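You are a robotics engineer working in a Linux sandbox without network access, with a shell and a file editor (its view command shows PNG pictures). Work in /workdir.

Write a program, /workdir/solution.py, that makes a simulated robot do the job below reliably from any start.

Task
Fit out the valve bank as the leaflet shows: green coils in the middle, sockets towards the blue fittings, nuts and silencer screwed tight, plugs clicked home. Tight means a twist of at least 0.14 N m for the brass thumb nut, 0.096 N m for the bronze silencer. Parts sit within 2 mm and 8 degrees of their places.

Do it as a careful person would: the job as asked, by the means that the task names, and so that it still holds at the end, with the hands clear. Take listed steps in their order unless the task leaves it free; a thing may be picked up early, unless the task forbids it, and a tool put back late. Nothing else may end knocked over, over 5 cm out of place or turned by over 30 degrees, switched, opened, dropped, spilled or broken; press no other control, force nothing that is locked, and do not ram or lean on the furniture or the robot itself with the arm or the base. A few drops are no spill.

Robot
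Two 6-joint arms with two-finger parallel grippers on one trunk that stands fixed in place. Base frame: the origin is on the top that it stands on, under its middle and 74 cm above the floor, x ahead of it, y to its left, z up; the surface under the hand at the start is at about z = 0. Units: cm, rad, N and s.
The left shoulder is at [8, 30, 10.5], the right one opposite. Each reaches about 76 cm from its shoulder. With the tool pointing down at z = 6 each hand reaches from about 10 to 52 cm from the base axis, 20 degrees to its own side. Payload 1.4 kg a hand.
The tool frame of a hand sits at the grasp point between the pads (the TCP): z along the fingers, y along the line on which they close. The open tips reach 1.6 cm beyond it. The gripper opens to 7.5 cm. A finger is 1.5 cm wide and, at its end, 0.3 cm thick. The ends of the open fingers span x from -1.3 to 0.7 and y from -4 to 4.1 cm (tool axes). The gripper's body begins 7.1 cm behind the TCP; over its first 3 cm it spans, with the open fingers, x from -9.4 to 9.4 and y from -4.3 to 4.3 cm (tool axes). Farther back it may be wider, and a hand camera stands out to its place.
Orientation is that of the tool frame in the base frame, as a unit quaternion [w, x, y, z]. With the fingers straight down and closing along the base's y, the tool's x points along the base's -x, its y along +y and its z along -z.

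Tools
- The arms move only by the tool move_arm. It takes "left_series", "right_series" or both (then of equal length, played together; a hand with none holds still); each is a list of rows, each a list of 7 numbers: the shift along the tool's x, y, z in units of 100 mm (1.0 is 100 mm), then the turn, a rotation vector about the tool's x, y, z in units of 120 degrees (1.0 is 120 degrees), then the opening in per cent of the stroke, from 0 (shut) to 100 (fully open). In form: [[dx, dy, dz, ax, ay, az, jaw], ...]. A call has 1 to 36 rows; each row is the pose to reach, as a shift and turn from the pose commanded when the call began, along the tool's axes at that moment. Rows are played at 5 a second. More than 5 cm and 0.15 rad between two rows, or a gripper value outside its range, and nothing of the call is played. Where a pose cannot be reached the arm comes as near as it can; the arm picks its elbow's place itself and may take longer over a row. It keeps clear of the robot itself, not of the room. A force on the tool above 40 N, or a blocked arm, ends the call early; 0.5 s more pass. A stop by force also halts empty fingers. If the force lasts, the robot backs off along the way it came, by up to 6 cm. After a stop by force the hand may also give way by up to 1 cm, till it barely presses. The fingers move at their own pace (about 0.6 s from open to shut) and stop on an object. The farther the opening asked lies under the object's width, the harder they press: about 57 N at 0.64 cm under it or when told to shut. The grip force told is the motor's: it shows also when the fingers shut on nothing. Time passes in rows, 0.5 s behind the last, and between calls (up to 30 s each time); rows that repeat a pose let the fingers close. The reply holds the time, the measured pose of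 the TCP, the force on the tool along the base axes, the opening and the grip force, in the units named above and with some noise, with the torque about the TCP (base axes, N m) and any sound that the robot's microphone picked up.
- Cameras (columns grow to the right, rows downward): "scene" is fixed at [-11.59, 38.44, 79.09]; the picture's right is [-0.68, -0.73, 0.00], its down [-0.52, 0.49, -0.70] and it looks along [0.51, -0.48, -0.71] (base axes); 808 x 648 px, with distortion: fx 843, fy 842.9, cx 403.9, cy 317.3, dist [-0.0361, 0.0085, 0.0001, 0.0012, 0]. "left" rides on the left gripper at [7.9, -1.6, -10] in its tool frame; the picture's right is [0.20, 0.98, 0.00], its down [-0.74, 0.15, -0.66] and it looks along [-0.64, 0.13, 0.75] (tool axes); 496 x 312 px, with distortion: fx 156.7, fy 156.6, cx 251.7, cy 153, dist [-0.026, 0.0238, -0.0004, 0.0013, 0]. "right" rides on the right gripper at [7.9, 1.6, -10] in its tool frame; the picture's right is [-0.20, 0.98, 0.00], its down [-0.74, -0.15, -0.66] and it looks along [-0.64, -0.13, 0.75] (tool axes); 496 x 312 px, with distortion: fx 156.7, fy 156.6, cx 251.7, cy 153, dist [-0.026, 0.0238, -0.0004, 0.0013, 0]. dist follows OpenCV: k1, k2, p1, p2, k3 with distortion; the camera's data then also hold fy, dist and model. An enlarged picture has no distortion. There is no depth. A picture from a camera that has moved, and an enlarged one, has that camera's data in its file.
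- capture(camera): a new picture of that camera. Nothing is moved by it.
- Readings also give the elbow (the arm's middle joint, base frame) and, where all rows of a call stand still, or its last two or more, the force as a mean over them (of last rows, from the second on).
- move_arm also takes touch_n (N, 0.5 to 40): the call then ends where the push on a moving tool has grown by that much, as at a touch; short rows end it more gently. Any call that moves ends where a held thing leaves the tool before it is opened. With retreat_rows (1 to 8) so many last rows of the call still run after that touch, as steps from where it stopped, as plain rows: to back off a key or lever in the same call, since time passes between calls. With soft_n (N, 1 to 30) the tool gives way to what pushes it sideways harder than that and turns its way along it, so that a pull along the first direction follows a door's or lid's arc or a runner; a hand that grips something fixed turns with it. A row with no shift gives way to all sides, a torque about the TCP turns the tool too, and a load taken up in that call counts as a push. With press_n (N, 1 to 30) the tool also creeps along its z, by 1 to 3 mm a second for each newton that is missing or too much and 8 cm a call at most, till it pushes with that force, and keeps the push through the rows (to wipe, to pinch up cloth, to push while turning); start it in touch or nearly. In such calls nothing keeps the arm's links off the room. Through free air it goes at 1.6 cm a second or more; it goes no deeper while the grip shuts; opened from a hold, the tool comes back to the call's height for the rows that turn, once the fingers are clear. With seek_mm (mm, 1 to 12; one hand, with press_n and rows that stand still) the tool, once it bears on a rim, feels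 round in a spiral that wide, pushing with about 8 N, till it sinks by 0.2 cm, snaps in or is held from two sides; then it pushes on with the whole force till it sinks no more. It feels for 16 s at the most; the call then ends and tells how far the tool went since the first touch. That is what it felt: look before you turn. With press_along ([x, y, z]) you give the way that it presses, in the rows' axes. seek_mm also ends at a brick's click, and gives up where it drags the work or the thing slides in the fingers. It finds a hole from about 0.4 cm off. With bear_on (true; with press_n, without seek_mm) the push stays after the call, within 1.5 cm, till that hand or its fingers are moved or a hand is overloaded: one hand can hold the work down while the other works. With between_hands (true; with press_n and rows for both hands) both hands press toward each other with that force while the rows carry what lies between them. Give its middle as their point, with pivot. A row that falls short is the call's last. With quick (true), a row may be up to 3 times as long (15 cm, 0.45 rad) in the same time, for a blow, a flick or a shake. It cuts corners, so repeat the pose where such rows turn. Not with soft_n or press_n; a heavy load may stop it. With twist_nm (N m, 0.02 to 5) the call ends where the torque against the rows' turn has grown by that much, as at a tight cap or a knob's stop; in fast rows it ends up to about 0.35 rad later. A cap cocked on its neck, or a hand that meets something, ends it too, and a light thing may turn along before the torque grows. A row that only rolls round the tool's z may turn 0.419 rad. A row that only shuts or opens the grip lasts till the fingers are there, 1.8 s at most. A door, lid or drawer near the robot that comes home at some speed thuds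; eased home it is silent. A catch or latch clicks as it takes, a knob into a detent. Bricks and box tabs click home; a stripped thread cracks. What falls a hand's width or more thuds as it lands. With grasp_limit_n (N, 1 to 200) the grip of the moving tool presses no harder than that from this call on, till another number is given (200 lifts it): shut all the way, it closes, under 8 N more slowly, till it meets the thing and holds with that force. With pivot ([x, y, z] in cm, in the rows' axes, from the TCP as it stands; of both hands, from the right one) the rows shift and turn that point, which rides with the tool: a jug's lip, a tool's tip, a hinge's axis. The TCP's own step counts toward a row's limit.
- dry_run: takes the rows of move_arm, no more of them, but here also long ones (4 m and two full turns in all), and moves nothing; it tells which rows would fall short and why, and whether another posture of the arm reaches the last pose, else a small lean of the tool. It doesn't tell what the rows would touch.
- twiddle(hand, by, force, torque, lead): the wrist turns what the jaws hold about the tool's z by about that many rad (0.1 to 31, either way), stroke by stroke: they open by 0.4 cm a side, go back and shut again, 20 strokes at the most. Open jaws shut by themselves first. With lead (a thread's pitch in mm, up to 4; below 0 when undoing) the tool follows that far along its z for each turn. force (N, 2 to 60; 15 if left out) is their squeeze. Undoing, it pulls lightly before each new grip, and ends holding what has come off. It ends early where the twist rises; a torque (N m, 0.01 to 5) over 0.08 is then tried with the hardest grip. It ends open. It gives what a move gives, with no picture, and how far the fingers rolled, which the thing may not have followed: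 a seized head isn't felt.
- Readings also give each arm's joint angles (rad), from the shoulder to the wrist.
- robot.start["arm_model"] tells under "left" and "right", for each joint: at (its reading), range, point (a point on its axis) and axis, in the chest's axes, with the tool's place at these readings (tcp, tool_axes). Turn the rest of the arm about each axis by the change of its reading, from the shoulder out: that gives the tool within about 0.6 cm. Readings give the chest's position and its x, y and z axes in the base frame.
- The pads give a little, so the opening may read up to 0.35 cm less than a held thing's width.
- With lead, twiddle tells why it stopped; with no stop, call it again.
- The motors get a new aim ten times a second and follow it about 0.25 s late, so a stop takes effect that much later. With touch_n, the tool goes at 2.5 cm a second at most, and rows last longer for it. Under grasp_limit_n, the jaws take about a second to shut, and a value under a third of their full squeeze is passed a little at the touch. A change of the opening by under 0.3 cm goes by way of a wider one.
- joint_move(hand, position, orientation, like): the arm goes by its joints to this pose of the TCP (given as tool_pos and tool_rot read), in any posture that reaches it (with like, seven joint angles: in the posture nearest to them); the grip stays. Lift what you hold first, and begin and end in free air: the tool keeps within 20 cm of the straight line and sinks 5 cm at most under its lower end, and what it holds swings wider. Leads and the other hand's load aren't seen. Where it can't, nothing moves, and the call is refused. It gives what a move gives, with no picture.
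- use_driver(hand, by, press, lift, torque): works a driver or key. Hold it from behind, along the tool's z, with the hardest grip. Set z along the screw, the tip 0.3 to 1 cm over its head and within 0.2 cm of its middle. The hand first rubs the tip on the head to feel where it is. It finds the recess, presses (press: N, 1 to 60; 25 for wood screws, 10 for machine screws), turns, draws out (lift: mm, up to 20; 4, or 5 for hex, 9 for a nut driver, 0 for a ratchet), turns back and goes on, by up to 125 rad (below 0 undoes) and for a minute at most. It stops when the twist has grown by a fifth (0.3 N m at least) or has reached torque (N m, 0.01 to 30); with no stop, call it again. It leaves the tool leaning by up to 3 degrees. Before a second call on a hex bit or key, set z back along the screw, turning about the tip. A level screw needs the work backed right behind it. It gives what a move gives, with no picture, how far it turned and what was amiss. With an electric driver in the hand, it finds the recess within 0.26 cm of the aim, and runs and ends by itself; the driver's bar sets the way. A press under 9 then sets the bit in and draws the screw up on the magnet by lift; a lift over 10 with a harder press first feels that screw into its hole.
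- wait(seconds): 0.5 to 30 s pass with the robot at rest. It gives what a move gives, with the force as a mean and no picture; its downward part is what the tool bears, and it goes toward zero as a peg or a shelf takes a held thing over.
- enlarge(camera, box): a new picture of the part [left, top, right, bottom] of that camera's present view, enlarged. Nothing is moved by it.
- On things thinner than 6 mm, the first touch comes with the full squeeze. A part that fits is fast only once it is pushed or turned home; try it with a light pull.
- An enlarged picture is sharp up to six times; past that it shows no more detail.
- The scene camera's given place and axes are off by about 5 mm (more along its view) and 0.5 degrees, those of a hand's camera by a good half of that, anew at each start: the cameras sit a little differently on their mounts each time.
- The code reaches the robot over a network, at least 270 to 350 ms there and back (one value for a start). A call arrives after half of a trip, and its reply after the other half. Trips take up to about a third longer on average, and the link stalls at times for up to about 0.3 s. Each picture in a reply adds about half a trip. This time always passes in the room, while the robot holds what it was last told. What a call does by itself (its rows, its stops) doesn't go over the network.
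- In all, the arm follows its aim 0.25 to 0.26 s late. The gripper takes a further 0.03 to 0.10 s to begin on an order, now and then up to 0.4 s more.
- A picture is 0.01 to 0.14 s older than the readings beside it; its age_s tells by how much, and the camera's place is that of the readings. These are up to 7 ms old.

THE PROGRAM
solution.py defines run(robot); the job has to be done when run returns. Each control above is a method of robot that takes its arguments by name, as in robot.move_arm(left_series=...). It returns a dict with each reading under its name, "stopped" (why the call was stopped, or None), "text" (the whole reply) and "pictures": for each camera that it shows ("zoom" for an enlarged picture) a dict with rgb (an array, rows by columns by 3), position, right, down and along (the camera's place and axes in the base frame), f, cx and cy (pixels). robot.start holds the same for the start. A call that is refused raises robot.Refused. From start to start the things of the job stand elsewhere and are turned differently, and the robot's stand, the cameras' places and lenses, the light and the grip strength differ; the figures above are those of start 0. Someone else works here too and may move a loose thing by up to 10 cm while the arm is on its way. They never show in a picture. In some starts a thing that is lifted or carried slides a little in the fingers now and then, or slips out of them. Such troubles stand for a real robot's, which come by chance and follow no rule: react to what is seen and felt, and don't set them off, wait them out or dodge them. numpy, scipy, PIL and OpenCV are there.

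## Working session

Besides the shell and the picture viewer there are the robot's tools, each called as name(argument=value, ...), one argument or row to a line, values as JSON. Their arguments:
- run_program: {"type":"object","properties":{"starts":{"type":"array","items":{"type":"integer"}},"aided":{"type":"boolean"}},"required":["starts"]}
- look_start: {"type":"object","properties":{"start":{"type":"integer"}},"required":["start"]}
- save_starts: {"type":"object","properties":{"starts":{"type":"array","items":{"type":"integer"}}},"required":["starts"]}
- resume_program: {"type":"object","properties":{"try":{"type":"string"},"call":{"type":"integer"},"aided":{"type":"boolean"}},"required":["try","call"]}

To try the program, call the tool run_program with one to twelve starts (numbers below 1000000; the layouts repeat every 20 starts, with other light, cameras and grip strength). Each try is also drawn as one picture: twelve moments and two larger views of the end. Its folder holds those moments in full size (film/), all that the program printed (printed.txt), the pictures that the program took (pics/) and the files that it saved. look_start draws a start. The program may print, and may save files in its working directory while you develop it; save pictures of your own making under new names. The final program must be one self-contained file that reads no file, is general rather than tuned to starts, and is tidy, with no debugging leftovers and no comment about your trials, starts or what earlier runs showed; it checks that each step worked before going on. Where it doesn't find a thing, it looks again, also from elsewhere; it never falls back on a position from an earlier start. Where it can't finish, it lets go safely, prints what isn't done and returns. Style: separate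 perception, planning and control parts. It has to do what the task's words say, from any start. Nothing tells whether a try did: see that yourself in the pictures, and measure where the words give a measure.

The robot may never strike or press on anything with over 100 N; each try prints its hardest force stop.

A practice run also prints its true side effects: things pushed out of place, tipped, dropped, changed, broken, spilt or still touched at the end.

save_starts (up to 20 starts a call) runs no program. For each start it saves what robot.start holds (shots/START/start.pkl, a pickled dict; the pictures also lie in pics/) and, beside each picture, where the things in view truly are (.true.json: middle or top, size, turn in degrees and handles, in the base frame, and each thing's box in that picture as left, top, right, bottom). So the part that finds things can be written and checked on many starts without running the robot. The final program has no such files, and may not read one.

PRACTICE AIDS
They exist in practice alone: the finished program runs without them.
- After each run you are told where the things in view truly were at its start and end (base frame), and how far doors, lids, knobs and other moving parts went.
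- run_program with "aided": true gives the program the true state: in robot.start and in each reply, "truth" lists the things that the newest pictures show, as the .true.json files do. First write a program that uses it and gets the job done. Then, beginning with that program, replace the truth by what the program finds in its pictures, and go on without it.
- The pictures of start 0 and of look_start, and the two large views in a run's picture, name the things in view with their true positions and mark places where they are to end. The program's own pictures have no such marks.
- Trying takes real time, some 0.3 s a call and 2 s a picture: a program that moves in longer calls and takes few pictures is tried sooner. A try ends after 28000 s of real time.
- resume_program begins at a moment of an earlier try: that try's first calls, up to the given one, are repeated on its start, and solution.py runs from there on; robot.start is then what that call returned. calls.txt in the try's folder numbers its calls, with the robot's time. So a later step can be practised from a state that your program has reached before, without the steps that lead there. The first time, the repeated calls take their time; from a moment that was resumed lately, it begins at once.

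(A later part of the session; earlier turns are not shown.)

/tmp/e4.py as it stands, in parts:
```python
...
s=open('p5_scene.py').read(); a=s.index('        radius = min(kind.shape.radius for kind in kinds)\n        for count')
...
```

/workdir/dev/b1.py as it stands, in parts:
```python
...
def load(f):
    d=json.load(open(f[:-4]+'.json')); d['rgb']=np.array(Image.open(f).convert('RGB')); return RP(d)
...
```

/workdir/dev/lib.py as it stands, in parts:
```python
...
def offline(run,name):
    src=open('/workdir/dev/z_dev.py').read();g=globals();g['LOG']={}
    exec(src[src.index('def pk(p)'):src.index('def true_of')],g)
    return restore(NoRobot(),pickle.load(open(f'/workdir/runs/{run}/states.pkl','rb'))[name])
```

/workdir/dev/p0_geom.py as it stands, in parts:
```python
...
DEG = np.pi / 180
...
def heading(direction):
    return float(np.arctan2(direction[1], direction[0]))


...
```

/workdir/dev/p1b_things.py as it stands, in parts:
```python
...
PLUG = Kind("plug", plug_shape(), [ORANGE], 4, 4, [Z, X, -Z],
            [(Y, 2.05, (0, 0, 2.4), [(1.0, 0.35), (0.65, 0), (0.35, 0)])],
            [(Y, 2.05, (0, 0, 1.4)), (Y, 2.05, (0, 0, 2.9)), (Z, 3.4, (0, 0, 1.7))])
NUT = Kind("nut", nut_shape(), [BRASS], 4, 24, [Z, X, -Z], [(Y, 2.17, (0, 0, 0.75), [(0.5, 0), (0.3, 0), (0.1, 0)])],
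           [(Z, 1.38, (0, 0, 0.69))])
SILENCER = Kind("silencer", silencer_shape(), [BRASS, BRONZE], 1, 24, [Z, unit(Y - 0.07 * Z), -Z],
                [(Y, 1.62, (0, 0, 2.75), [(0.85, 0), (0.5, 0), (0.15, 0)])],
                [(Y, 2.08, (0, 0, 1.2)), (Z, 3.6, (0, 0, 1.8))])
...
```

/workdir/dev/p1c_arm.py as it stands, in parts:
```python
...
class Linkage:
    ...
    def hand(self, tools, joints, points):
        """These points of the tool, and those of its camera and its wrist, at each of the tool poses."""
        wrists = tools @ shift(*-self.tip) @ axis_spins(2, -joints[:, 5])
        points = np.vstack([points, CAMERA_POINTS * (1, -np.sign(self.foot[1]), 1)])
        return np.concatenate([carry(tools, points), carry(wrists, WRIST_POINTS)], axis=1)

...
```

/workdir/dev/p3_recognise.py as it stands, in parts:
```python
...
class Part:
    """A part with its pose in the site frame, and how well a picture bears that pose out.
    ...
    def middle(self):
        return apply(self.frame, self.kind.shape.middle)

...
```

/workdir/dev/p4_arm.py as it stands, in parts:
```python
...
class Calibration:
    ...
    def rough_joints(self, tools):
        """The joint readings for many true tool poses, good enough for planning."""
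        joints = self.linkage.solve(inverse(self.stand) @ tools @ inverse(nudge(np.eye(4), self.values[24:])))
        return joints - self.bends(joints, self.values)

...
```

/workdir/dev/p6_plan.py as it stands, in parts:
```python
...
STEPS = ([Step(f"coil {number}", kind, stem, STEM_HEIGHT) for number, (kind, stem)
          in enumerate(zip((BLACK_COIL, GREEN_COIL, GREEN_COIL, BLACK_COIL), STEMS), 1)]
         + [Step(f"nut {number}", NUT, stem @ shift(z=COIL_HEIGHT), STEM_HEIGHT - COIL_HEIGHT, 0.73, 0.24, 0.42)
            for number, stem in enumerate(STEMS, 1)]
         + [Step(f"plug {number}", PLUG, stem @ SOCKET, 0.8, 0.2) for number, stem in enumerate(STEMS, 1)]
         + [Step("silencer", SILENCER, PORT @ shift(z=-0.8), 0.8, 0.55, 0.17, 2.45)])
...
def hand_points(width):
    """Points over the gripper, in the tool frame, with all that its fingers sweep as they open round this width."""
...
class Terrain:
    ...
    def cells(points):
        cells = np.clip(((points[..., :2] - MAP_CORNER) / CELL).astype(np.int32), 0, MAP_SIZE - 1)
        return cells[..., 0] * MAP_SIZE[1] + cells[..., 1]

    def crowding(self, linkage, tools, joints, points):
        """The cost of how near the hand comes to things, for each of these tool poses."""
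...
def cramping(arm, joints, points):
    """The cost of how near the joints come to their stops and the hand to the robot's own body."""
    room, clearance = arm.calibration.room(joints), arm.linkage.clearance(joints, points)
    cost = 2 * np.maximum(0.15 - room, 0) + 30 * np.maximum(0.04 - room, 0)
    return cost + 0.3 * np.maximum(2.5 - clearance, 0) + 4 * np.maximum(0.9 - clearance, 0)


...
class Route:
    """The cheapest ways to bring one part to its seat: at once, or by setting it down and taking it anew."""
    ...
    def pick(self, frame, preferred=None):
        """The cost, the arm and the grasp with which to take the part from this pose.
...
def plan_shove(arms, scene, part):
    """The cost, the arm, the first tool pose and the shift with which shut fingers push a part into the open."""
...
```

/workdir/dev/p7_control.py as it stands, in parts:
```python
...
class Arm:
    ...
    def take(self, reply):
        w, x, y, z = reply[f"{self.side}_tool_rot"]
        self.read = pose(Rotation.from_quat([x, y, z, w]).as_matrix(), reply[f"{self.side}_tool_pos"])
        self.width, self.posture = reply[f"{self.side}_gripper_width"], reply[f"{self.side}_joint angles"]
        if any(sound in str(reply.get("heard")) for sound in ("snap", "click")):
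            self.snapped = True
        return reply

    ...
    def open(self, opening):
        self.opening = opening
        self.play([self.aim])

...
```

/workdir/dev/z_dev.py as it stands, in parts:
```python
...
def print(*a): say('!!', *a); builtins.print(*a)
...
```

```bash
cd /workdir/dev; cat p6_plan.py; cat z_dev.py
```

```text
# ======================================================================================================================
# Planning
# ======================================================================================================================

FINGERTIP = 1.587
JAW_PLAY = 1.1      # how much wider than a part the jaws open round it
HOVER = 3.0         # how far above a grasp or a setting-down the hand stops to look
DOWN = np.diag([-1.0, 1.0, -1.0, 1.0])


class Step:
    """A step of the leaflet: a kind of part, its seat, and how far it goes down from the seat's mouth.

    `catch` is the height over the seat at which a thread or a latch takes the part. A screwed part also has the
    twist to give it (N m), and the height over its seat at which the fingertips turn it.
    """

    def __init__(self, name, kind, seat, depth, catch=0.0, torque=0.0, tips=0.0):
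        self.name, self.kind, self.seat, self.depth = name, kind, seat, depth
        self.catch, self.torque, self.tips = catch, torque, tips


STEPS = ([Step(f"coil {number}", kind, stem, STEM_HEIGHT) for number, (kind, stem)
          in enumerate(zip((BLACK_COIL, GREEN_COIL, GREEN_COIL, BLACK_COIL), STEMS), 1)]
         + [Step(f"nut {number}", NUT, stem @ shift(z=COIL_HEIGHT), STEM_HEIGHT - COIL_HEIGHT, 0.73, 0.24, 0.42)
            for number, stem in enumerate(STEMS, 1)]
         + [Step(f"plug {number}", PLUG, stem @ SOCKET, 0.8, 0.2) for number, stem in enumerate(STEMS, 1)]
         + [Step("silencer", SILENCER, PORT @ shift(z=-0.8), 0.8, 0.55, 0.17, 2.45)])


def stamp(heights, shape, frame):
    """Raises a height map to the top of each solid of a shape."""
    for corners, _, _ in shape.solids:
        corners = apply(frame, corners)
        cells = cv2.convexHull(np.round(((corners[:, :2] - MAP_CORNER) / CELL - 0.5)[:, ::-1] * 8).astype(np.int32))
        top = cv2.fillConvexPoly(np.zeros_like(heights), cells, float(corners[:, 2].max()), shift=3)
        np.maximum(heights, top, out=heights)
    return heights


BOARD_HEIGHTS = stamp(np.zeros(MAP_SIZE, np.float32), BOARD_SHAPE, shift())


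@functools.lru_cache(maxsize=None)
def hand_points(width):
    """Points over the gripper, in the tool frame, with all that its fingers sweep as they open round this width."""
    points = []
    for side in (-1, 1):
        sections = np.array(finger_sections(width, side))
        sections[:, 2:, 1] += side * JAW_PLAY / 2
        for level, count in ((0, 3), (0.25, 3), (0.55, 4), (1, 4), (1.3, 4), (1.65, 4), (2, 4)):
            lower = min(int(level), 1)
            section = sections[lower] + (level - lower) * (sections[lower + 1] - sections[lower])
            points += [*np.linspace(section[2], section[3], count), *section[:2]]
    points += [(x, y, -7.1) for x in np.linspace(-9.4, 0.6, 5) for y in np.linspace(-4.3, 4.3, 4)]
    points += [(-9.4, y, -10) for y in (-3, 0, 3)]
    return np.array(points)


class Terrain:
    """The heights of all that a hand must keep clear of, grown by three margins, and those of the cloth."""

    # Each margin: its width, its height per cm from the fingertips, its cost, and what each such cm adds to the cost.
    MARGINS = ((0.2, 0.03, 22.0, 3.0), (0.6, 0.08, 0.5, 0.0), (1.6, 0.16, 0.12, 0.0))

    def __init__(self, scene, without=None):
        self.heights = BOARD_HEIGHTS.copy()
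        behind, along, _ = np.moveaxis(apply(inverse(scene.leaflet), MAP), -1, 0)
        sheet = (behind > -0.2) & ((np.abs(along) < 21.6) | (not scene.leaflet_found))
        self.heights[sheet] = np.minimum((behind[sheet] + 0.4) / np.tan(27 * DEG), 27)
        for place, radius, height in scene.posts:
            self.heights[np.linalg.norm(MAP[..., :2] - place[:2], axis=-1) < radius] = height
        for part in scene.loose + scene.fitted:
            if part is not without:
                stamp(self.heights, part.kind.shape, part.frame)
        self.levels = [cv2.dilate(self.heights, disc(margin)) for margin, *_ in self.MARGINS]
        self.cloth = scene.heap()

    @staticmethod
    def cells(points):
        cells = np.clip(((points[..., :2] - MAP_CORNER) / CELL).astype(np.int32), 0, MAP_SIZE - 1)
        return cells[..., 0] * MAP_SIZE[1] + cells[..., 1]

    def crowding(self, linkage, tools, joints, points):
        """The cost of how near the hand comes to things, for each of these tool poses."""
        points = linkage.hand(tools, joints, points)
        lever = np.linalg.norm(points[:1] - carry(tools[:1], FINGERTIP * Z[None]), axis=2)
        cells, cost = self.cells(points), 0
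        for level, (_, slope, weight, growth) in zip(self.levels, self.MARGINS):
            sunk = np.clip(level.take(cells) + 0.1 + slope * lever - points[..., 2], 0, 1.5)
            cost = cost + (sunk * (weight + growth * lever)).max(axis=1)
        return cost + 0.4 * np.maximum((self.cloth.take(cells) + 0.5 - points[..., 2]).max(axis=1), 0)

    def spots(self, radius, count=20):
        """Places, well spread, where a flat and free patch of this radius lies."""
        flat = cv2.dilate(self.heights, disc(radius)) - cv2.erode(self.heights, disc(radius)) < 0.05
        free = flat & (np.abs(self.heights - ground(MAP)) < 0.05) & (cv2.dilate(self.cloth, disc(radius + 2)) < 0)
        free &= (MAP[..., 0] > -17) & (MAP[..., 0] < 15) & (np.abs(MAP[..., 1]) < 27)
        places = (MAP + self.heights[..., None] * Z)[::2, ::2][free[::2, ::2]]
        distances, spots = 1e3 - np.linalg.norm(places - (-12, 0, 0), axis=1), []
        for _ in range(min(count, len(places))):
            spots.append(places[distances.argmax()])
            distances = np.minimum(distances, np.linalg.norm((places - spots[-1]) * (1, 1, 4), axis=1))
        return spots


def cramping(arm, joints, points):
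    """The cost of how near the joints come to their stops and the hand to the robot's own body."""
    room, clearance = arm.calibration.room(joints), arm.linkage.clearance(joints, points)
    cost = 2 * np.maximum(0.15 - room, 0) + 30 * np.maximum(0.04 - room, 0)
    return cost + 0.3 * np.maximum(2.5 - clearance, 0) + 4 * np.maximum(0.9 - clearance, 0)


class Grasp:
    """A pose of the tool in a part's frame, the part's width there, and what such a grasp costs."""

    def __init__(self, frame, width, cost=0.0):
        self.frame, self.width, self.cost = frame, width, cost


@functools.lru_cache(maxsize=None)
def grasps_of(kind, makeshift=False):
    """The grasps of a kind of part. Makeshift ones also use its spare holds, and the jaws open less widely."""
    grasps = []
    for closing, width, point, stands in kind.holds + kind.spares * makeshift:
        signs = (1, -1) if kind.folds == 1 or closing is Z else (1,)
        for sign, angle, (rank, (depth, offset)) in itertools.product(signs, range(0, 360, 15), enumerate(stands)):
            frame = pose(swing(Y, sign * closing) @ turn(Y * angle * DEG), point) @ shift(offset, 0, depth - FINGERTIP)
            if kind.shape.distance(apply(frame, hand_points(width + 0.3))).min() > 0.05:
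                off_centre = norm(np.subtract(point, kind.holds[0][2]))
                grasps.append(Grasp(frame, width - 0.5 * makeshift, 0.12 * rank + 0.15 * makeshift * off_centre))
    return grasps


def backed_off(tool, distance):
    """A tool pose drawn back from a grasp, as nearly upward as the faces of the pads allow."""
    return shift(*distance * unit(Z - tool[2, 1] * tool[:3, 1])) @ tool


class Options:
    """Ways to hold a part at given placements. Each placement has a number, shared by those that look alike.

    The tool leans by `steepest` at the most, and its jaws close along a line within `slant` of the most level one.
    """

    def __init__(self, grasps, rotations, places, numbers, steepest, slant=0.06):
        frames = np.array([grasp.frame for grasp in grasps])
        axes = np.einsum("pi,gij->pgj", rotations[:, 2, :3], frames[:, :3, :3])
        level = np.abs(axes[..., 1])
        turned, self.grasp = np.nonzero((level <= level.min() + slant) & (-axes[..., 2] > np.cos(steepest)))
        self.number = (numbers[turned] + (numbers.max() + 1) * np.arange(len(places))[:, None]).ravel()
        self.placement = np.concatenate([shift(*place) @ rotations[turned] for place in places])
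        self.grasp = np.tile(self.grasp, len(places))
        self.tool = self.placement @ frames[self.grasp]
        self.width = np.array([grasp.width for grasp in grasps])[self.grasp]
        self.bias = np.array([grasp.cost for grasp in grasps])[self.grasp] + 0.5 * (1 + self.tool[:, 2, 2])

    def costs(self, arm, terrain, rise, sweep=(0.0,)):
        """What each way costs for an arm that comes down to it from `rise` above and may roll to these angles."""
        calibration, linkage = arm.calibration, arm.linkage
        costs = np.full(len(self.tool), np.inf)
        for width in np.unique(self.width):
            rows = np.flatnonzero(self.width == width)
            for rows in np.array_split(rows, 1 + len(rows) // 4000):
                above = calibration.rough_joints(shift(z=rise) @ self.tool[rows])
                reached, points = calibration.room(above) > 0, hand_points(width)
                rows, cramp, crowding = rows[reached], cramping(arm, above[reached], points), 0
                for roll in sweep:
                    tools = self.tool[rows] @ spin(Z * roll)
                    joints = calibration.rough_joints(tools)
                    cramp = np.maximum(cramp, cramping(arm, joints, points))
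                    cramp[calibration.room(joints) <= 0] = np.inf
                    crowding = np.maximum(crowding, terrain.crowding(linkage, tools, joints, points))
                costs[rows] = self.bias[rows] + cramp + crowding
        for tool in arm.failures:
            costs[np.abs(self.tool - tool)[:, :3].reshape(-1, 12).max(axis=1) < 0.6] += 3
        return costs


def least(count, groups, values):
    result = np.full(count, np.inf)
    np.minimum.at(result, groups, values)
    return result


class Route:
    """The cheapest ways to bring one part to its seat: at once, or by setting it down and taking it anew."""

    # The costs of setting a kind down on those of its rests from which it may roll or fall over.
    RISKS = {(NUT, 1): 1.5, (SILENCER, 0): 0.8, (SILENCER, 2): 2.0, (PLUG, 0): 0.1, (PLUG, 2): 2.0}
    MAKESHIFT = 6.0     # the cost of going on from a makeshift grasp

    def __init__(self, arms, scene, part, step):
        self.arms, self.part, self.kind, self.step = arms, part, part.kind, step
        self.terrain, self.grasps = Terrain(scene, part), grasps_of(part.kind)
        self.rests, self.spots, self.values = None, None, None
        seats = self.seats(self.grasps)
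        self.onward = {arm: least(len(self.grasps), seats.grasp, self.seat_costs(seats, arm)) for arm in arms}

    @property
    def least_onward(self):
        return np.min([*self.onward.values()])

    def seats(self, grasps):
        return Options(grasps, self.step.seat @ self.kind.copies, [0 * Z], np.zeros(self.kind.folds, int),
                       6 * DEG if self.step.torque else 35 * DEG)

    def seat_costs(self, seats, arm):
        sweep = (0, -50 * DEG, 50 * DEG) if self.step.torque else (0,)
        facing = 0.1 * (1 + seats.tool[:, 0, 0])
        return seats.costs(arm, self.terrain, self.step.depth + 0.6, sweep) + 3 * (1 + seats.tool[:, 2, 2]) + facing

    def stops(self, grasps):
        options = Options(grasps, self.rests[0], self.spots, self.rests[1], 50 * DEG)
        options.bias += self.rests[2][options.number % (self.rests[1].max() + 1)] / 2
        return options

    def allow_stops(self):
        """Works out what it costs to go on from each pose in which the part could be set down."""
        kind, rotations, numbers, risks = self.kind, [], [], []
        upright = self.part.frame[2, 2]
        for index, up in enumerate(kind.rests[:1 if upright > 0.9 else -1 if upright > -0.7 else None]):
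            for rotation in kind.turned_up(up, 15 * DEG):
                frame = pose(rotation, -rotation @ kind.shape.middle)
                frame = shift(z=-apply(frame, kind.shape.corners)[:, 2].min()) @ frame
                rotations += list(frame @ kind.copies)
                numbers += [len(risks)] * kind.folds
                risks.append(self.RISKS.get((kind, index), 0.0))
        self.rests = np.array(rotations), np.array(numbers), np.array(risks)
        self.spots = self.terrain.spots(kind.shape.radius + 0.3)
        stops = self.stops(self.grasps)
        costs = {arm: stops.costs(arm, self.terrain, HOVER) for arm in self.arms}
        for _ in range(3):
            self.values = np.min([least(len(risks) * len(self.spots), stops.number,
                                        1 + costs[arm] + self.onward[arm][stops.grasp]) for arm in self.arms], axis=0)
            for arm in self.arms:
                detour = least(len(self.grasps), stops.grasp, costs[arm] + self.values[stops.number])
                self.onward[arm] = np.minimum(self.onward[arm], detour)

    def takings(self, grasps, frame, slant, preferred):
        """The ways to take the part from this pose, and what each costs each arm."""
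        options = Options(grasps, frame @ self.kind.copies, [0 * Z], np.zeros(self.kind.folds, int), 50 * DEG, slant)
        costs = np.array([options.costs(arm, self.terrain, HOVER) for arm in self.arms])
        if preferred:
            arm, tool, worth = preferred
            alike = np.sum(options.tool[:, :3, :3] * tool[:3, :3], axis=(1, 2)) > 2.96
            near = np.linalg.norm(options.tool[:, :3, 3] - tool[:3, 3], axis=1) < 1.0
            costs[self.arms.index(arm)] -= worth * alike * (0.5 + 0.5 * near)
        return options, costs

    def pick(self, frame, preferred=None):
        """The cost, the arm and the grasp with which to take the part from this pose.

        `preferred` is an arm, its tool pose, and what it is worth to keep to them.
        """
        options, costs = self.takings(self.grasps, frame, 0.06, preferred)
        while True:
            totals = costs + [self.onward[arm][options.grasp] for arm in self.arms]
            if self.values is not None or totals.min(initial=np.inf) < 1.6:
                break
            self.allow_stops()
        if totals.min(initial=np.inf) > 1.6:
            others, costs = self.takings(grasps_of(self.kind, True), frame, 0.5, preferred)
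            costs += self.MAKESHIFT + self.least_onward + 2 * np.abs(others.tool[:, 2, 1])
            if costs.min(initial=np.inf) < totals.min(initial=np.inf):
                options, totals = others, costs
        if not np.isfinite(totals).any():
            return np.inf, None, None
        side, best = np.unravel_index(totals.argmin(), totals.shape)
        return totals.min(), self.arms[side], Grasp(inverse(frame) @ options.tool[best], options.width[best])

    def place(self, arm):
        """The pose to which the arm should bring the part that it holds, and whether that is its seat."""
< truncated lines 276-312 >
... (gap_behind + 3) * way), key=lambda one: one[0])
    return best


def within_reach(arm, tool):
    """The joints for a tool pose, pitched outward or drawn inward as little as the arm's reach demands."""
    out = unit((tool[:3, 3] - apply(arm.calibration.stand, arm.linkage.foot)) * (1, 1, 0))
    changes = sorted(itertools.product(np.arange(0, 50, 2), np.arange(0, 20, 2)), key=lambda one: one[0] + 4 * one[1])
    joints = arm.calibration.rough_joints(np.array([
        nudge(tool, np.r_[-inward * out, np.cross(out, Z) * pitch * DEG]) for pitch, inward in changes]))
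    room = arm.calibration.room(joints)
    return np.clip(joints[np.minimum(room, 0.03).argmax()], arm.linkage.low + 0.02, arm.linkage.high - 0.02)


def spaced(linkage, waypoints, step):
    """Joint angles along a path, eased at its ends, of which none is more than `step` rows from the one before."""
    legs = [np.linspace(a, b, 12, endpoint=False) for a, b in zip(waypoints, waypoints[1:])]
    fine = np.vstack([*legs, waypoints[-1]])
    tools = linkage.tool(fine)
    turns = np.arccos(np.clip((np.sum(tools[1:, :3, :3] * tools[:-1, :3, :3], axis=(1, 2)) - 1) / 2, -1, 1))
    shifts = np.linalg.norm(np.diff(tools[:, :3, 3], axis=0), axis=1)
    run = np.r_[0, np.cumsum(np.maximum(turns / 0.14, shifts / 4.0) + 1e-9)]
    rows = np.arange(int(np.ceil(run[-1] / step)) + 2)
    paces = np.minimum(np.minimum(rows + 1, len(rows) - rows) / 3, 1)
    return np.array([np.interp(np.cumsum(paces) / paces.sum() * run[-1], run, angles) for angles in fine.T]).T


def way_up(arm, tool, height, drift):
    """Waypoints from a tool pose up to this height, drifting by up to `drift` towards the middle of the board."""
    forward, rise = np.clip(6 - tool[0, 3], -drift, drift), max(height - tool[2, 3], 0)
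    return [within_reach(arm, shift(forward * share ** 2, 0, rise * share) @ tool)
            for share in (0.25, 0.5, 1) if rise or drift]


def plan_path(arm, terrain, goal):
    """Waypoints from where the arm is to these joints: up, across at a height that clears everything, and down."""
    calibration, linkage, start = arm.calibration, arm.linkage, arm.joints
    ends = calibration.tool(start), calibration.tool(goal)
    points = hand_points(round(max(arm.width, arm.opening) - JAW_PLAY / 2, 1))
    if arm.held:
        points = np.vstack([points, apply(arm.held.frame, arm.held.kind.shape.corners[::2])])
    best = np.inf, None
    for height, drift in itertools.product((0, 7, 10, 12.5, 15, 19, 23), (0, 7, 14)):
        up, down = (way_up(arm, end, height, drift) for end in ends)
        waypoints = [start, *up, *down[::-1], goal]
        joints = spaced(linkage, waypoints, 0.35)
        tools = calibration.rough_tools(joints)
        crowding = terrain.crowding(linkage, tools, joints, points)
        away = np.min([np.linalg.norm(carry(tools, points[::20]) - apply(end, points[::20]), axis=2).max(axis=1)
                       for end in ends], axis=0)
        lowered = terrain.crowding(linkage, shift(z=-1.2) @ tools, joints, points) * (away > 3)
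        clearance = linkage.clearance(joints, points)
        cramp = 10 * max(0.6 - clearance.min(), 0) + 0.5 * np.max(np.maximum(2.5 - clearance, 0) * (away > 3))
        cost = 4 * crowding.max() + min(lowered.max(), 10) + cramp + 0.004 * len(joints)
        best = min(best, (cost, waypoints), key=lambda one: one[0])
    return best[1]


def stroke_range(arm, terrain, tool, width):
    """The widest range of angles through which a hand can turn about its own z at this pose."""
    angles = np.arange(-150, 151, 5) * DEG
    tools = tool @ axis_spins(2, angles)
    joints = arm.calibration.rough_joints(tools)
    crowding = terrain.crowding(arm.linkage, tools, joints, hand_points(width))
    free = (cramping(arm, joints, hand_points(width)) < 0.21) & (crowding < crowding.min() + 0.5)
    runs = [list(run) for inside, run in itertools.groupby(range(len(angles)), free.__getitem__) if inside]
    widest = max(runs, key=len, default=[len(angles) // 2])
    return angles[widest[0]], angles[widest[-1]]


def tool_for(target, held, near):
    """The tool pose close to `near` that brings the held part to the target, or to a pose that looks the same."""
    now = near @ held.frame
    if held.kind.folds > 4:
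        target = pose(swing(now[:3, 2], target[:3, 2]) @ now[:3, :3], target[:3, 3])
    else:
        target = max(target @ held.kind.copies, key=lambda copy: np.sum(copy[:3, :3] * now[:3, :3]))
    return target @ inverse(held.frame)


def free_tool(arm, terrain, radius):
    """An upright tool pose near the present one, with the fingertips on a free patch of this radius."""
    tools = np.array([shift(*spot + FINGERTIP * Z) @ spin(Z * yaw) @ DOWN for spot in terrain.spots(radius, 40)
                      for yaw in np.arange(-90, 91, 30) * DEG])
    above, points = shift(z=1.5) @ tools, hand_points(round(arm.width, 1))
    joints = arm.calibration.rough_joints(above)
    costs = terrain.crowding(arm.linkage, above, joints, points)
    costs += 0.02 * np.linalg.norm(tools[:, :3, 3] - arm.tool[:3, 3], axis=1) + 10 * cramping(arm, joints, points)
    return tools[costs.argmin()]


# ---- development only
import pickle, time, traceback, builtins
np.set_printoptions(precision=2, suppress=True, linewidth=200)
LOG = {'calls': [], 'close': [], 'truth': {}, 'marks': []}
OUT = open('log.txt', 'w')
def say(*a): builtins.print('%d %.0f' % (len(LOG['calls']), LOG.get('t', 0)), *a, file=OUT, flush=True)
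class Spy:
    def __init__(s, r): s.r = r; s.start = r.start; s.Refused = r.Refused; s.npic = 0
    def __getattr__(s, n):
        def f(**k):
            r = getattr(s.r, n)(**k); LOG['t'] = r.get('t', LOG.get('t', 0))
            LOG['calls'].append((n, k, {a: b for a, b in r.items() if a != 'pictures'}))
            if 'truth' in r: LOG['truth'] = r['truth']
            if r.get('stopped') or 'press_n' in k or (n != 'enlarge' and words(r)): say('  >', n, {a: b for a, b in k.items() if 'series' not in a}, '|', (r.get('stopped') or '').replace('; the commanded pose is now the measured one', ''), '|', words(r))
            return r
        return f
def words(r):
    return ' / '.join(l for l in r['text'].split('\n') if l.strip() and 'joints allow' not in l and not l.startswith('stopped') and not any(l.startswith(p) for p in ('left_', 'right_', 'chest', 't:')))[:400]
def tag(sh):
    for k in KINDS:
        if sh is k.shape: return k.name
    if sh is UPPER_ARM_SHAPE: return 'link' 
    if sh is FOOT_SHAPE: return 'foot'
    return 'board' if sh is BOARD_SHAPE else round(2 * abs(sh.solids[0][0][0, 1]), 2)
def spy_closeup(cls):
    init, rec = Closeup.__init__, cls.recognise
    def recognise(s, kinds, expected=None):
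        t = time.process_time(); r = rec(s, kinds, expected); P = s.picture
        LOG['close'].append(dict(call=len(LOG['calls']), cls=cls.__name__, jpg=cv2.imencode('.jpg', P.rgb, [1, 96])[1], focal=P.focal, centre=P.centre, args=s.args, hiders=[(tag(a), b, c) for a, b, c in s.hiders],
            floor=s.floor, kinds=[k.name for k in kinds], expected=expected and expected.frame, result=(r.kind.name, r.frame, r.likely, r.support), truth=LOG['truth']))
        e = gap(r.frame, expected.frame) if expected else None
        say(cls.__name__, len(LOG['close']) - 1, r.kind.name, int(r.likely) + int(r.sure), r.middle, 'tilt %.0f' % (angle_between(r.frame[:3, 2], Z) / DEG), np.array([r.match, r.support]), ('moved', r.middle - expected.middle, e[3:] / DEG) if expected else '')
        return r
    cls.recognise = recognise
_init = Closeup.__init__
def init(s, picture, camera, white, place, half, hiders, floor=0.0): s.args = (camera, white, place, half); _init(s, picture, camera, white, place, half, hiders, floor)
Closeup.__init__ = init; spy_closeup(Closeup); spy_closeup(HeldCloseup); spy_closeup(SeatCloseup)
_locate = Eye.locate
_fe = fit_edges
def fit_edges(shape, frame, pictures, *a, **k):
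    r = _fe(shape, frame, pictures, *a, **k)
    if shape is BOARD_SHAPE and (len(pictures) > 1 or r.support > LOG['fit'].support): LOG['fit'] = r
    return r
def locate(s, pictures):
    LOG['fit'] = Fit(inverse(s.camera)); T = s.arm.tool; ok = _locate(s, pictures); f = LOG.pop('fit'); a, n, e = f.support, f.count, gap(inverse(s.mount @ f.frame), T); say('locate', s.arm.side, ok, '%.2f' % a, n, e[:3], e[3:] / DEG, 'at', s.arm.tool[:3, 3]); return ok
Eye.locate = locate
_play = Arm.play
def play(s, aims, **o):
    q0 = s.joints; a0 = s.aim; r = _play(s, aims, **o); LOG['marks'].append((len(LOG['calls']), s.side, q0, s.linkage.solve(np.array([a0, *aims])), s.joints, s.tool, r[s.side + '_wrist_force'], s.width)); return r
Arm.play = play
def dev(main):
    def run(robot):
        t = time.process_time()
        try: main(Spy(robot))
        except BaseException as e:
            say(traceback.format_exc()); builtins.print(traceback.format_exc()[-200:])
        say('cpu', time.process_time() - t); pickle.dump(LOG, open('log.pkl', 'wb'))
    return run
KN = {k.name: k for k in KINDS}
def pk(p): return p and (p.kind.name, p.frame)
def upk(p): return p and Part(KN[p[0]], p[1], 1, .7, .7)
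def save(job, name):
    sc = job.scene
    st = dict(call=len(LOG['calls']), loose=[pk(p) for p in sc.loose], fitted=[pk(p) for p in sc.fitted], leaflet=sc.leaflet, bare=np.packbits(sc.bare), posts=sc.posts, start=LOG['start'], site=LOG.get('site', 0), done=[s.name for s in job.done],
              arms=[dict(cal={k: v for k, v in vars(a.calibration).items() if k != 'linkage'}, arm=dict(read=a.read, posture=a.posture, aim=a.aim, opening=a.opening, width=a.width, parked=a.parked), held=pk(a.held), failures=a.failures,
                         eye={k: getattr(a.eye, k) for k in ('told_mount', 'mount', 'white', 'size', 'located')}) for a in job.arms])
    LOG.setdefault('states', {})[name] = st; say('STATE', name); pickle.dump(LOG['states'], open('states.pkl', 'wb'))
def keep_start(robot): LOG['start'] = {k: v for k, v in robot.start.items() if k not in ('pictures', 'truth', 'text')}
def restore(robot, st):
    job = Job.__new__(Job); job.troubles = (Setback, robot.Refused); sc = job.scene = Scene(); LOG['start'] = st['start']
    sc.loose, sc.fitted = [upk(p) for p in st['loose']], [upk(p) for p in st['fitted']]
    sc.leaflet, sc.leaflet_found, sc.posts = st['leaflet'], True, st['posts']; sc.bare = np.unpackbits(st['bare']).reshape(MAP_SIZE) > 0
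    job.arms = []; job.started = None; job.route = None; job.tries = 0; job.done = [s for s in STEPS if s.name in st.get('done', [])]
    for side, s in zip(('left', 'right'), st['arms']):
        a = Arm.__new__(Arm); a.robot, a.side, a.failures, a.snapped = robot, side, [], False; a.linkage = Linkage(st['start'], side); a.calibration = Calibration(a.linkage, np.eye(4))
        vars(a.calibration).update(s['cal']); vars(a).update(s['arm']); a.held = upk(s['held'])
        a.eye = Eye.__new__(Eye); vars(a.eye).update(s['eye'], robot=robot, arm=a, scene=sc); job.arms.append(a)
    job.views = {arm: itertools.cycle(SURVEY_VIEWS + SEARCH_VIEWS) for arm in job.arms}
    return job
def true_of(job, kind, place):
    """the true middle, in the site frame, of the part of this kind nearest to the place"""
    T = LOG['truth'] or []
    for t in T:
        if t['name'] == 'valve board': LOG['site'] = np.array([t['centre'][0] - 5.5, t['centre'][1], 0])
        if t['name'] == 'valve manifold': LOG['site'] = np.array([t['centre'][0] + .2, t['centre'][1], 0]) if 'site' not in LOG else LOG['site']
    c = [(np.array(t['centre']) - LOG.get('site', 0), t['tilt'], t['yaw']) for t in T if t['name'].split()[-1] == kind.name.split()[-1]]
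    return min(c, key=lambda t: norm(t[0] - place), default=None)
def resume(robot, run, name):
    st = pickle.load(open(f'/workdir/runs/{run}/states.pkl', 'rb'))[name]; job = restore(robot, st); LOG['truth'] = robot.start.get('truth')
    LOG['site'] = st.get('site', 0); return job

import builtins
def print(*a): say('!!', *a); builtins.print(*a)
def spy_job(name, after):
    f = getattr(Job, name)
    def g(job, *a, **k):
        r = f(job, *a, **k); after(job, r, *a); return r
    setattr(Job, name, g)
def held_truth(job, arm):
    est = apply(arm.tool, arm.held.middle); t = true_of(job, arm.held.kind, est)
    return ('est', est) + (('err', est - t[0], 'tilt', t[1], 'yaw', t[2]) if t else ())
def stock(job):
    out = []
    for p in job.scene.loose:
        t = true_of(job, p.kind, p.middle); out.append('%s %s %.0f e%.1f' % (p.kind.name[:3], p.middle.round(0), angle_between(p.frame[:3, 2], Z) / DEG, norm(t[0] - p.middle) if t else -1))
    return out
spy_job('survey', lambda job, r: (say('survey missing', [job.missing(k) for k in KINDS], 'leaflet', job.scene.leaflet[:2, 3], stock(job)), save(job, 'survey')))
spy_job('pick', lambda job, r, part, arm, grasp: say('# picked', arm.side, part.kind.name, part.middle, 'lean %.0f' % (angle_between((part.frame @ grasp.frame)[:3, 2], -Z) / DEG), 'w', arm.width, *held_truth(job, arm)))
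spy_job('line_up', lambda job, r, arm, target, h, tol: say('# lined', target[:3, 3], 'lean %.0f' % (angle_between(r[:3, 2], -Z) / DEG), *held_truth(job, arm)))
spy_job('look_at_held', lambda job, r, arm, target: say('height %.2f' % r, *held_truth(job, arm)))
spy_job('insert', lambda job, r, arm, step, target: say('# inserted', step.name, *held_truth(job, arm)))
spy_job('set_down', lambda job, r, arm, target: (say('# set down', target[:3, 3], 'tilt %.0f' % (angle_between(target[:3, 2], Z) / DEG)), save(job, 'down %d' % len(LOG['calls']))))
spy_job('shove', lambda job, r, part: say('# shove', r, part.middle))
spy_job('put_aside', lambda job, r, arm: say('# put aside'))
spy_job('stroke', lambda job, r, arm, step, tool, first, last, *a: say('stroke %.1f %.1f' % (first, last), r, 'w', arm.gripped, 'off', gap(arm.tool, tool)[:3], true_of(job, step.kind, step.seat[:3, 3])))
spy_job('secure', lambda job, r, step: (say('# DONE', step.name, true_of(job, step.kind, apply(step.seat, step.kind.shape.middle))), save(job, step.name)))
spy_job('recover', lambda job, r, step: (say('# recovered; missing', [job.missing(k) for k in KINDS]), save(job, 'rec %d' % len(LOG['calls'])) if not job.started and not any(a.held for a in job.arms) else 0))
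_fast = Arm.holds_fast
def holds_fast(s):
    n = len(LOG['marks']); z = s.tool[2, 3]; r = _fast(s); say('# fast', r, '%.2f' % (LOG['marks'][n][5][2, 3] - z)); return r
Arm.holds_fast = holds_fast
_pick = Route.pick
def rpick(s, frame, preferred=None):
    t = time.process_time(); r = _pick(s, frame, preferred); say('route', s.part.middle, 'cost %.2f' % r[0], r[1] and r[1].side, 'cpu %.1f' % (time.process_time() - t)); return r
Route.pick = rpick
whole = run
def go_on(job, steps=None):
    for step in steps or STEPS:
        if step not in job.done and not job.complete(step): break
    job.withdraw(); print('done', len(job.done))
@dev
def run(robot):
    keep_start(robot); LOG['truth'] = robot.start.get('truth'); true_of(None, NUT, 0); whole(robot)
```

```bash
cd /workdir/dev; ls -d ../runs/0{26,29,30,31}_* | xargs -n1 basename | tr '\n' ' '; cat > chk1.py <<'E'
from lib import *
runs=sys.argv[1:]
for r in runs:
    sts=pickle.load(open(f'/workdir/runs/{r}/states.pkl','rb'))
    job=offline(r,'survey'); sc=job.scene
    out=[]
    for step in STEPS:
        parts=[p for p in sc.loose if p.kind is step.kind]
        if not parts: out.append('-'); sc.fitted.append(Part(step.kind,step.seat)); continue
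        routes=[Route(job.arms,sc,p,step) for p in parts]
        ch=[(*ro.pick(ro.part.frame),ro) for ro in routes]
        c,a,g,ro=min(ch,key=lambda c:c[0])
        out.append('%.1f/%.1f'%(c,ro.least_onward))
        sc.loose.remove(ro.part); sc.fitted.append(Part(step.kind,step.seat))
    print(r,int(r.split('start')[1])%20,' '.join(out),flush=True)
E

```

```text
026_start20 026_start22 026_start29 026_start30 026_start33 026_start36 026_start37 026_start39 029_start41 029_start42 029_start44 029_start46 029_start47 029_start51 029_start54 029_start55 029_start58 030_start60 030_start62 030_start63 030_start65 030_start68 030_start69 030_start70 030_start72 030_start73 030_start76 031_start80 031_start81 031_start82 031_start83 031_start84 031_start85 031_start86 031_start87 031_start88 031_start89 
```

```bash
cd /workdir/dev; (time python3 chk1.py 031_start80 031_start81 031_start82 031_start83 031_start84 031_start85 031_start86 031_start87 031_start88 031_start89 > /tmp/chkA.txt 2>&1) 2>/tmp/tA & (python3 chk1.py 030_start70 029_start51 030_start72 030_start73 029_start54 029_start55 030_start76 026_start37 029_start58 026_start39 > /tmp/chkB.txt 2>&1); wait; cat /tmp/chkA.txt /tmp/chkB.txt /tmp/tA
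```

```text
031_start80 0 0.2/0.2 0.3/0.3 0.5/0.2 0.8/0.2 1.2/0.2 0.2/0.2 0.2/0.2 0.3/0.2 0.2/0.2 0.2/0.2 0.6/0.2 3.4/0.2 0.0/0.0
031_start81 1 0.2/0.2 0.2/0.2 0.3/0.3 0.4/0.2 0.3/0.2 1.2/0.2 0.3/0.2 0.6/0.2 0.2/0.2 0.3/0.2 0.2/0.2 3.5/0.2 1.9/0.1
031_start82 2 0.2/0.2 0.2/0.2 2.2/0.2 2.1/0.2 0.2/0.2 0.2/0.2 0.2/0.2 0.2/0.2 0.3/0.2 0.2/0.2 0.2/0.2 3.4/0.2 0.1/0.1
031_start83 3 0.2/0.2 0.2/0.2 0.2/0.2 0.3/0.2 0.2/0.2 0.5/0.2 0.3/0.2 2.4/0.2 0.7/0.2 0.3/0.2 0.2/0.2 2.8/0.2 -
031_start84 4 0.2/0.2 0.2/0.2 0.5/0.2 0.2/0.2 0.2/0.2 0.2/0.2 0.7/0.2 24.3/0.2 0.3/0.2 0.3/0.2 0.5/0.2 3.3/0.2 0.1/0.0
031_start85 5 0.2/0.2 0.2/0.2 0.3/0.2 0.3/0.2 0.2/0.2 0.2/0.2 0.2/0.2 0.4/0.2 0.5/0.2 0.7/0.2 0.7/0.2 3.6/0.2 0.2/0.0
031_start86 6 0.2/0.2 0.2/0.2 0.2/0.2 0.3/0.3 0.2/0.2 0.3/0.2 0.5/0.2 0.5/0.2 0.2/0.2 0.5/0.2 0.7/0.2 3.9/0.2 0.1/0.1
031_start87 7 0.2/0.2 0.2/0.2 0.2/0.2 0.3/0.3 0.2/0.2 1.1/0.2 1.2/0.2 0.3/0.3 0.8/0.2 0.4/0.2 0.4/0.2 2.7/0.2 0.1/0.1
031_start88 8 0.2/0.2 0.2/0.2 0.3/0.3 0.3/0.2 0.2/0.2 0.7/0.2 0.3/0.2 2.1/0.2 0.4/0.2 0.3/0.2 0.2/0.2 0.2/0.2 0.1/0.1
031_start89 9 0.3/0.2 0.2/0.2 0.2/0.2 0.5/0.2 0.2/0.2 0.2/0.2 0.2/0.2 0.4/0.2 0.3/0.2 0.2/0.2 0.4/0.2 3.0/0.2 0.1/0.1
030_start70 10 0.2/0.2 0.3/0.2 0.7/0.2 0.7/0.2 0.3/0.2 0.2/0.2 0.3/0.2 0.3/0.2 0.2/0.2 0.2/0.2 3.3/0.2 4.2/0.2 0.1/0.1
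029_start51 11 0.2/0.2 0.2/0.2 0.4/0.3 0.3/0.2 0.2/0.2 0.2/0.2 0.4/0.2 0.8/0.2 0.2/0.2 0.3/0.2 0.2/0.2 2.5/0.2 0.2/0.1
030_start72 12 0.2/0.2 0.3/0.2 0.6/0.2 0.4/0.2 0.3/0.2 0.2/0.2 0.2/0.2 0.2/0.2 0.2/0.2 0.5/0.2 3.4/0.2 5.8/0.2 0.1/0.1
030_start73 13 0.2/0.2 0.2/0.2 0.3/0.3 15.8/0.2 0.2/0.2 0.3/0.2 0.3/0.2 0.3/0.2 0.3/0.2 0.3/0.2 0.2/0.2 7.0/0.2 0.1/0.1
029_start54 14 0.2/0.2 0.2/0.2 0.4/0.2 0.3/0.2 1.2/0.2 1.3/0.2 0.5/0.2 1.6/0.2 0.5/0.2 0.3/0.2 0.3/0.2 0.2/0.2 1.9/0.1
029_start55 15 0.2/0.2 0.2/0.2 1.1/0.2 7.0/0.2 0.2/0.2 0.2/0.2 1.2/0.2 4.9/0.2 0.4/0.2 0.4/0.2 3.3/0.2 4.9/0.2 0.1/0.0
030_start76 16 0.2/0.2 0.2/0.2 0.2/0.2 0.7/0.2 0.2/0.2 0.4/0.2 1.3/0.2 5.7/0.2 0.2/0.2 0.2/0.2 0.2/0.2 0.2/0.2 0.1/0.0
026_start37 17 0.2/0.2 0.2/0.2 0.3/0.2 0.3/0.2 0.2/0.2 0.3/0.2 0.2/0.2 0.3/0.2 0.3/0.2 0.2/0.2 3.6/0.2 10.1/0.2 4.7/0.1
029_start58 18 0.2/0.2 0.2/0.2 0.2/0.2 0.4/0.2 0.3/0.2 1.2/0.2 0.4/0.2 0.6/0.2 0.7/0.2 0.3/0.2 3.3/0.2 4.2/0.2 0.1/0.1
026_start39 19 0.2/0.2 0.2/0.2 0.4/0.3 0.3/0.2 0.2/0.2 0.3/0.2 0.3/0.2 0.7/0.2 0.5/0.2 0.3/0.2 3.3/0.2 6.6/0.2 0.1/0.1

real	1m23.452s
user	1m15.734s
sys	0m6.785s
```

```bash
cd /workdir/dev; grep -E "route|survey|DONE|!!|picked" ../runs/029_start44/log.txt | cut -c1-420 | sed -n 1,75p | grep -A14 -E "survey|DONE nut 3"; echo; grep -E "survey" ../runs/031_start84/log.txt; echo; grep -E "route|survey|DONE|!!|picked" ../runs/030_start73/log.txt | cut -c1-420 | grep -A8 -E "survey m|DONE coil 3"; sed -n 272,315p p6_plan.py
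```

```text
45 71 survey missing [0, 0, 0, 1, 0] leaflet [23.  -9.4] ['bla [-0. 18.  3.] 0 e0.1', 'gre [-3. 25.  3.] 0 e0.1', 'gre [11. 18.  3.] 0 e0.0', 'plu [16. -8.  3.] 3 e0.1', 'nut [ 9. -5.  2.] 0 e0.1', 'sil [  7. -13.   3.] 0 e0.1', 'bla [11. 26.  3.] 0 e0.0', 'nut [8. 6. 2.] 0 e0.1', 'plu [ 18. -18.   3.] 0 e0.1', 'nut [-10. -30.   1.] 0 e0.1', 'plu [  4. -22.   3.] 0 e0.1', 'plu [ 13. -30.   1.] 89 e0.0']
45 71 STATE survey
45 71 route [-0.48 18.49  3.06] cost 0.18 left cpu 0.0
45 71 route [10.57 26.47  3.01] cost 0.18 left cpu 0.0
49 81 route [10.57 26.4   3.06] cost -0.12 left cpu 0.0
54 89 # picked left black coil [10.57 26.4   3.06] lean 0 w 2.95 est [10.5  26.32  5.46] err [-0.1  -0.08  0.06] tilt 1 yaw -15.0
74 118 # DONE coil 1 (array([ 0.2, 10.4,  5.5]), 0, -90.0)
74 118 route [-2.77 24.68  3.05] cost 0.30 left cpu 0.0
74 118 route [11.01 18.48  3.02] cost 0.18 left cpu 0.0
78 124 route [11.   18.49  3.02] cost -0.12 left cpu 0.0
84 135 # picked left green coil [11.   18.49  3.02] lean 0 w 2.95 est [10.85 18.51  5.4 ] err [-0.05  0.01  0.1 ] tilt 1 yaw -90.0
104 162 # DONE coil 2 (array([0.2, 5.2, 5.5]), 0, -90.0)
104 162 route [-2.77 24.68  3.05] cost 0.50 left cpu 0.0
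107 169 route [-2.82 24.68  3.08] cost 0.20 left cpu 0.0
113 178 # picked left green coil [-2.82 24.68  3.08] lean 15 w 3.35 est [-2.82 24.69  5.75] err [-0.02 -0.01  0.15] tilt 0 yaw 150.0
133 208 # DONE coil 3 (array([0.2, 0. , 5.5]), 0, -90.0)
--
407 808 # DONE nut 3 (array([1.7, 0. , 7.7]), 0, -3.0)
410 813 route [19.29  5.19  1.08] cost 20.52 left cpu 1.0
413 820 route [19.35  5.07  1.09] cost 20.31 left cpu 0.0
420 832 # picked left nut [19.35  5.07  1.09] lean 31 w 2.07 est [18.87  5.14  3.35] err [-0.13 -0.06  0.05] tilt 91 yaw -91.0
428 850 route [ -1.88 -11.01   5.13] cost 1.98 left cpu 1.0
431 860 route [ -2.26 -10.84   5.14] cost 1.68 left cpu 0.0
438 870 # picked left nut [ -2.26 -10.84   5.14] lean 45 w 2.04 est [ -2.26 -10.66   7.58] err [-0.06  0.04 -0.02] tilt 90 yaw 121.0
446 888 route [ -2.02 -11.09   4.72] cost 0.17 left cpu 0.0
449 897 route [ -1.92 -11.07   4.7 ] cost -0.13 left cpu 0.0
456 908 # picked left nut [ -1.92 -11.07   4.7 ] lean 0 w 2.04 est [ -1.92 -10.87   7.3 ] err [-0.02  0.03 -0.  ] tilt 0 yaw -21.0
532 1085 # DONE nut 4 (array([ 1.7, -5.2,  7.7]), 0, -157.0)
532 1085 route [16.08 -7.57  3.26] cost 0.31 left cpu 0.0
532 1085 route [ 17.97 -17.65   3.2 ] cost 0.73 left cpu 0.0
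532 1085 route [  3.83 -22.25   3.21] cost 0.32 left cpu 0.0
532 1085 route [ 13.01 -30.08   1.06] cost 3.34 right cpu 1.1

46 72 survey missing [0, 0, 0, 0, 0] leaflet [23.  -9.4] ['gre [-3. 25.  3.] 0 e0.1', 'gre [11. 18.  3.] 0 e0.0', 'plu [  4. -22.   3.] 0 e0.1', 'nut [8. 6. 2.] 0 e0.1', 'nut [ 9. -5.  2.] 0 e0.1', 'nut [19.  5.  1.] 90 e0.2', 'sil [  7. -13.   3.] 0 e0.1', 'bla [11. 26.  3.] 0 e0.0', 'plu [16. -7.  3.] 0 e0.2', 'plu [ 18. -18.   3.] 0 e0.2', 'bla [-0. 19.  3.] 0 e0.1', 'nut [-10. -30.   1.] 0 e0.1', 'plu [ 13. -30.   1.] 89 e0.1']
46 72 STATE survey

43 71 survey missing [0, 0, 0, 0, 0] leaflet [21.2 -2.8] ['bla [-0. 18.  3.] 0 e0.1', 'bla [-16.  32.   3.] 97 e17.1', 'gre [-0. 25.  3.] 0 e0.1', 'gre [11. 19.  3.] 0 e0.1', 'plu [  3. -22.   3.] 0 e0.1', 'nut [ 8. -4.  2.] 0 e0.1', 'nut [16. 11.  2.] 0 e0.0', 'plu [13. -4.  3.] 0 e0.1', 'nut [16. -7.  2.] 0 e0.1', 'plu [ -3. -30.   2.] 0 e0.1', 'sil [ 11. -30.   2.] 0 e0.1', 'plu [ 14. -30.   1.] 90 e0.1', 'nut [  
43 71 STATE survey
43 71 route [-0.44 18.49  3.03] cost 0.18 left cpu 0.0
43 71 route [-16.05  32.11   3.41] cost 61.88 left cpu 1.9
47 82 route [-0.49 18.51  3.01] cost -0.12 left cpu 0.0
52 90 # picked left black coil [-0.49 18.51  3.01] lean 0 w 2.93 est [-0.53 18.49  5.69] err [-0.03  0.09  0.09] tilt 0 yaw -90.0
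53 94 !! DROP black coil 3 5 [ 0.37 11.69  9.93]
55 96 !! coil 1: dropped
59 99 route [-16.05  32.11   3.41] cost 61.98 left cpu 1.9
--
149 254 # DONE coil 3 (array([0.2, 0. , 5.5]), 0, -91.0)
149 254 route [-16.05  32.11   3.41] cost 61.12 left cpu 1.8
151 266 !! coil 4: the left arm did not get there: it fell short
154 270 route [-16.05  32.11   3.41] cost 64.12 left cpu 1.9
156 276 !! coil 4: the left arm did not get there: it fell short
159 280 route [-16.05  32.11   3.41] cost 67.12 left cpu 1.8
161 287 !! coil 4: the left arm did not get there: it fell short
164 291 route [-16.05  32.11   3.41] cost 70.12 left cpu 1.9
166 299 !! coil 4: the left arm did not get there: it fell short
        return totals.min(), self.arms[side], Grasp(inverse(frame) @ options.tool[best], options.width[best])

    def place(self, arm):
        """The pose to which the arm should bring the part that it holds, and whether that is its seat."""
        frame, kind = arm.held.frame, self.kind
        across = spin(Z * (heading(frame[1, :3]) - np.pi / 2)) if kind.folds > 4 else shift()
        grasps = [Grasp(inverse(frame @ across), round(arm.width, 1))]
        seats = self.seats(grasps)
        costs = self.seat_costs(seats, arm)
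        if self.values is None and costs.min(initial=np.inf) > 1.6:
            self.allow_stops()
        if self.values is not None:
            stops = self.stops(grasps)
            distances = np.linalg.norm(stops.tool[:, :3, 3] - arm.tool[:3, 3], axis=1)
            totals = stops.costs(arm, self.terrain, HOVER) + self.values[stops.number].clip(max=50) + 0.004 * distances
            if totals.min(initial=np.inf) < costs.min(initial=np.inf):
                return stops.placement[totals.argmin()] @ inverse(across), False
        return (seats.placement[costs.argmin()] @ inverse(across), True) if np.isfinite(costs).any() else (None, False)


def plan_shove(arms, scene, part):
    """The cost, the arm, the first tool pose and the shift with which shut fingers push a part into the open."""
    around, everything, points = Terrain(scene, part), Terrain(scene), hand_points(-JAW_PLAY)
    body, best = apply(part.frame, part.kind.shape.points), (np.inf, None, None, None)
    for angle in np.arange(0, 360, 30) * DEG:
        way = turn(Z * angle) @ X
        swept = body + np.linspace(0, 3.5, 12)[:, None, None] * way
        blocked, hemmed = ((heights.take(around.cells(swept)) - swept[..., 2]).clip(min=0).mean(axis=1)
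                           for heights in (around.heights, around.levels[-1]))
        behind = np.r_[part.middle[:2], body[:, 2].min() + 0.55 + FINGERTIP] + way * ((body - part.middle) @ way).min()
        for gap_behind, arm in itertools.product((1.1, 2.5), arms):
            tools = np.array([shift(*behind - gap_behind * way + aside * np.cross(Z, way)) @ spin(Z * yaw * DEG) @ DOWN
                              for aside in (0, -0.2, 0.2, -0.5, 0.5) for yaw in range(0, 360, 30)])
            costs = 0
            for distance in np.linspace(0, gap_behind + 3, 6):
                moved, terrain = shift(*distance * way) @ tools, around if distance else everything
                joints = arm.calibration.rough_joints(moved)
                costs = np.maximum(costs, terrain.crowding(arm.linkage, moved, joints, points)
                                   + 3 * cramping(arm, joints, points))
            cost = costs.min() + 20 * (blocked.max() - blocked[0]) + 3 * hemmed[-1]
            best = min(best, (cost, arm, tools[costs.argmin()], (gap_behind + 3) * way), key=lambda one: one[0])
    return best
```

```bash
cd /workdir/dev; cat > chk2.py <<'E'
from lib import *
for r,name in (('031_start84','survey'),('029_start44','nut 3')):
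    job=offline(r,name); sc=job.scene
    print(sc.leaflet[:3,3], heading(sc.leaflet[:3,0])/DEG)
    ps=[p for p in sc.loose if p.kind is NUT and p.middle[0]>18]
    if not ps:
        continue
    p=ps[0]; print(p.middle,p.frame[:3,2])
    sc.loose=[q for q in sc.loose if q is p or q.kind in (PLUG,SILENCER)]
    step=STEPS[7]
    sc.fitted=[Part(s.kind,s.seat) for s in STEPS[:7]]
    ro=Route(job.arms,sc,p,step); c,a,g=ro.pick(p.frame); T=p.frame@g.frame
    print(c,a.side,T[:3,3],T[:3,:3],g.width)
    j=a.calibration.rough_joints(T[None]); print('crowd',ro.terrain.crowding(a.linkage,T[None],j,hand_points(g.width)),'cramp',cramping(a,j,hand_points(g.width)))
    pts=a.linkage.hand(T[None],j,hand_points(g.width))[0]; h=ro.terrain.heights.take(ro.terrain.cells(pts)); k=np.argsort(pts[:,2]-h)[:6]; print(np.c_[pts[k],h[k]])
    h=ro.terrain.levels[0].take(ro.terrain.cells(pts)); k=np.argsort(pts[:,2]-h)[:6]; print(np.c_[pts[k],h[k]])
    c,a,T,way=plan_shove(job.arms,sc,p); print('shove',c,a.side,T[:3,3],way)
E
python3 chk2.py; ls ../runs/029_start44 ../shots | head -50
```

```text
[23.  -9.4  0. ] 1.5
[19.13  5.13  1.08] [-1.    0.05  0.  ]
24.31928632070709 left [19.13  5.13  2.57] [[ 0.05  1.   -0.  ]
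 [ 1.   -0.05  0.  ]
 [ 0.   -0.   -1.  ]] 0.8799999999999999
crowd [18.03] cramp [0.]
[[17.83  4.59  0.98  1.5 ]
 [17.87  5.24  0.98  1.5 ]
 [17.9   5.89  0.98  1.5 ]
 [17.7   4.06  1.7   1.5 ]
 [17.75  4.99  1.7   1.5 ]
 [17.8   5.93  1.7   1.5 ]]
[[18.66  4.55  0.98  1.5 ]
 [18.73  5.85  0.98  1.5 ]
 [17.83  4.59  0.98  1.5 ]
 [17.87  5.24  0.98  1.5 ]
 [17.9   5.89  0.98  1.5 ]
 [18.62  4.01  1.7   1.5 ]]
shove 12.319798801802538 left [19.63  1.52  2.14] [0.  5.5 0. ]
[23.  -9.4  0. ] 1.5
../runs/029_start44:
calls.txt
film
film.png
log.pkl
log.txt
pics
printed.txt
solution.py
states.pkl

../shots:
0
1
10
11
12
13
14
15
16
17
18
19
2
20
21
22
23
24
25
26
27
28
29
3
30
31
32
33
34
35
36
37
38
39
4
40
41
42
```

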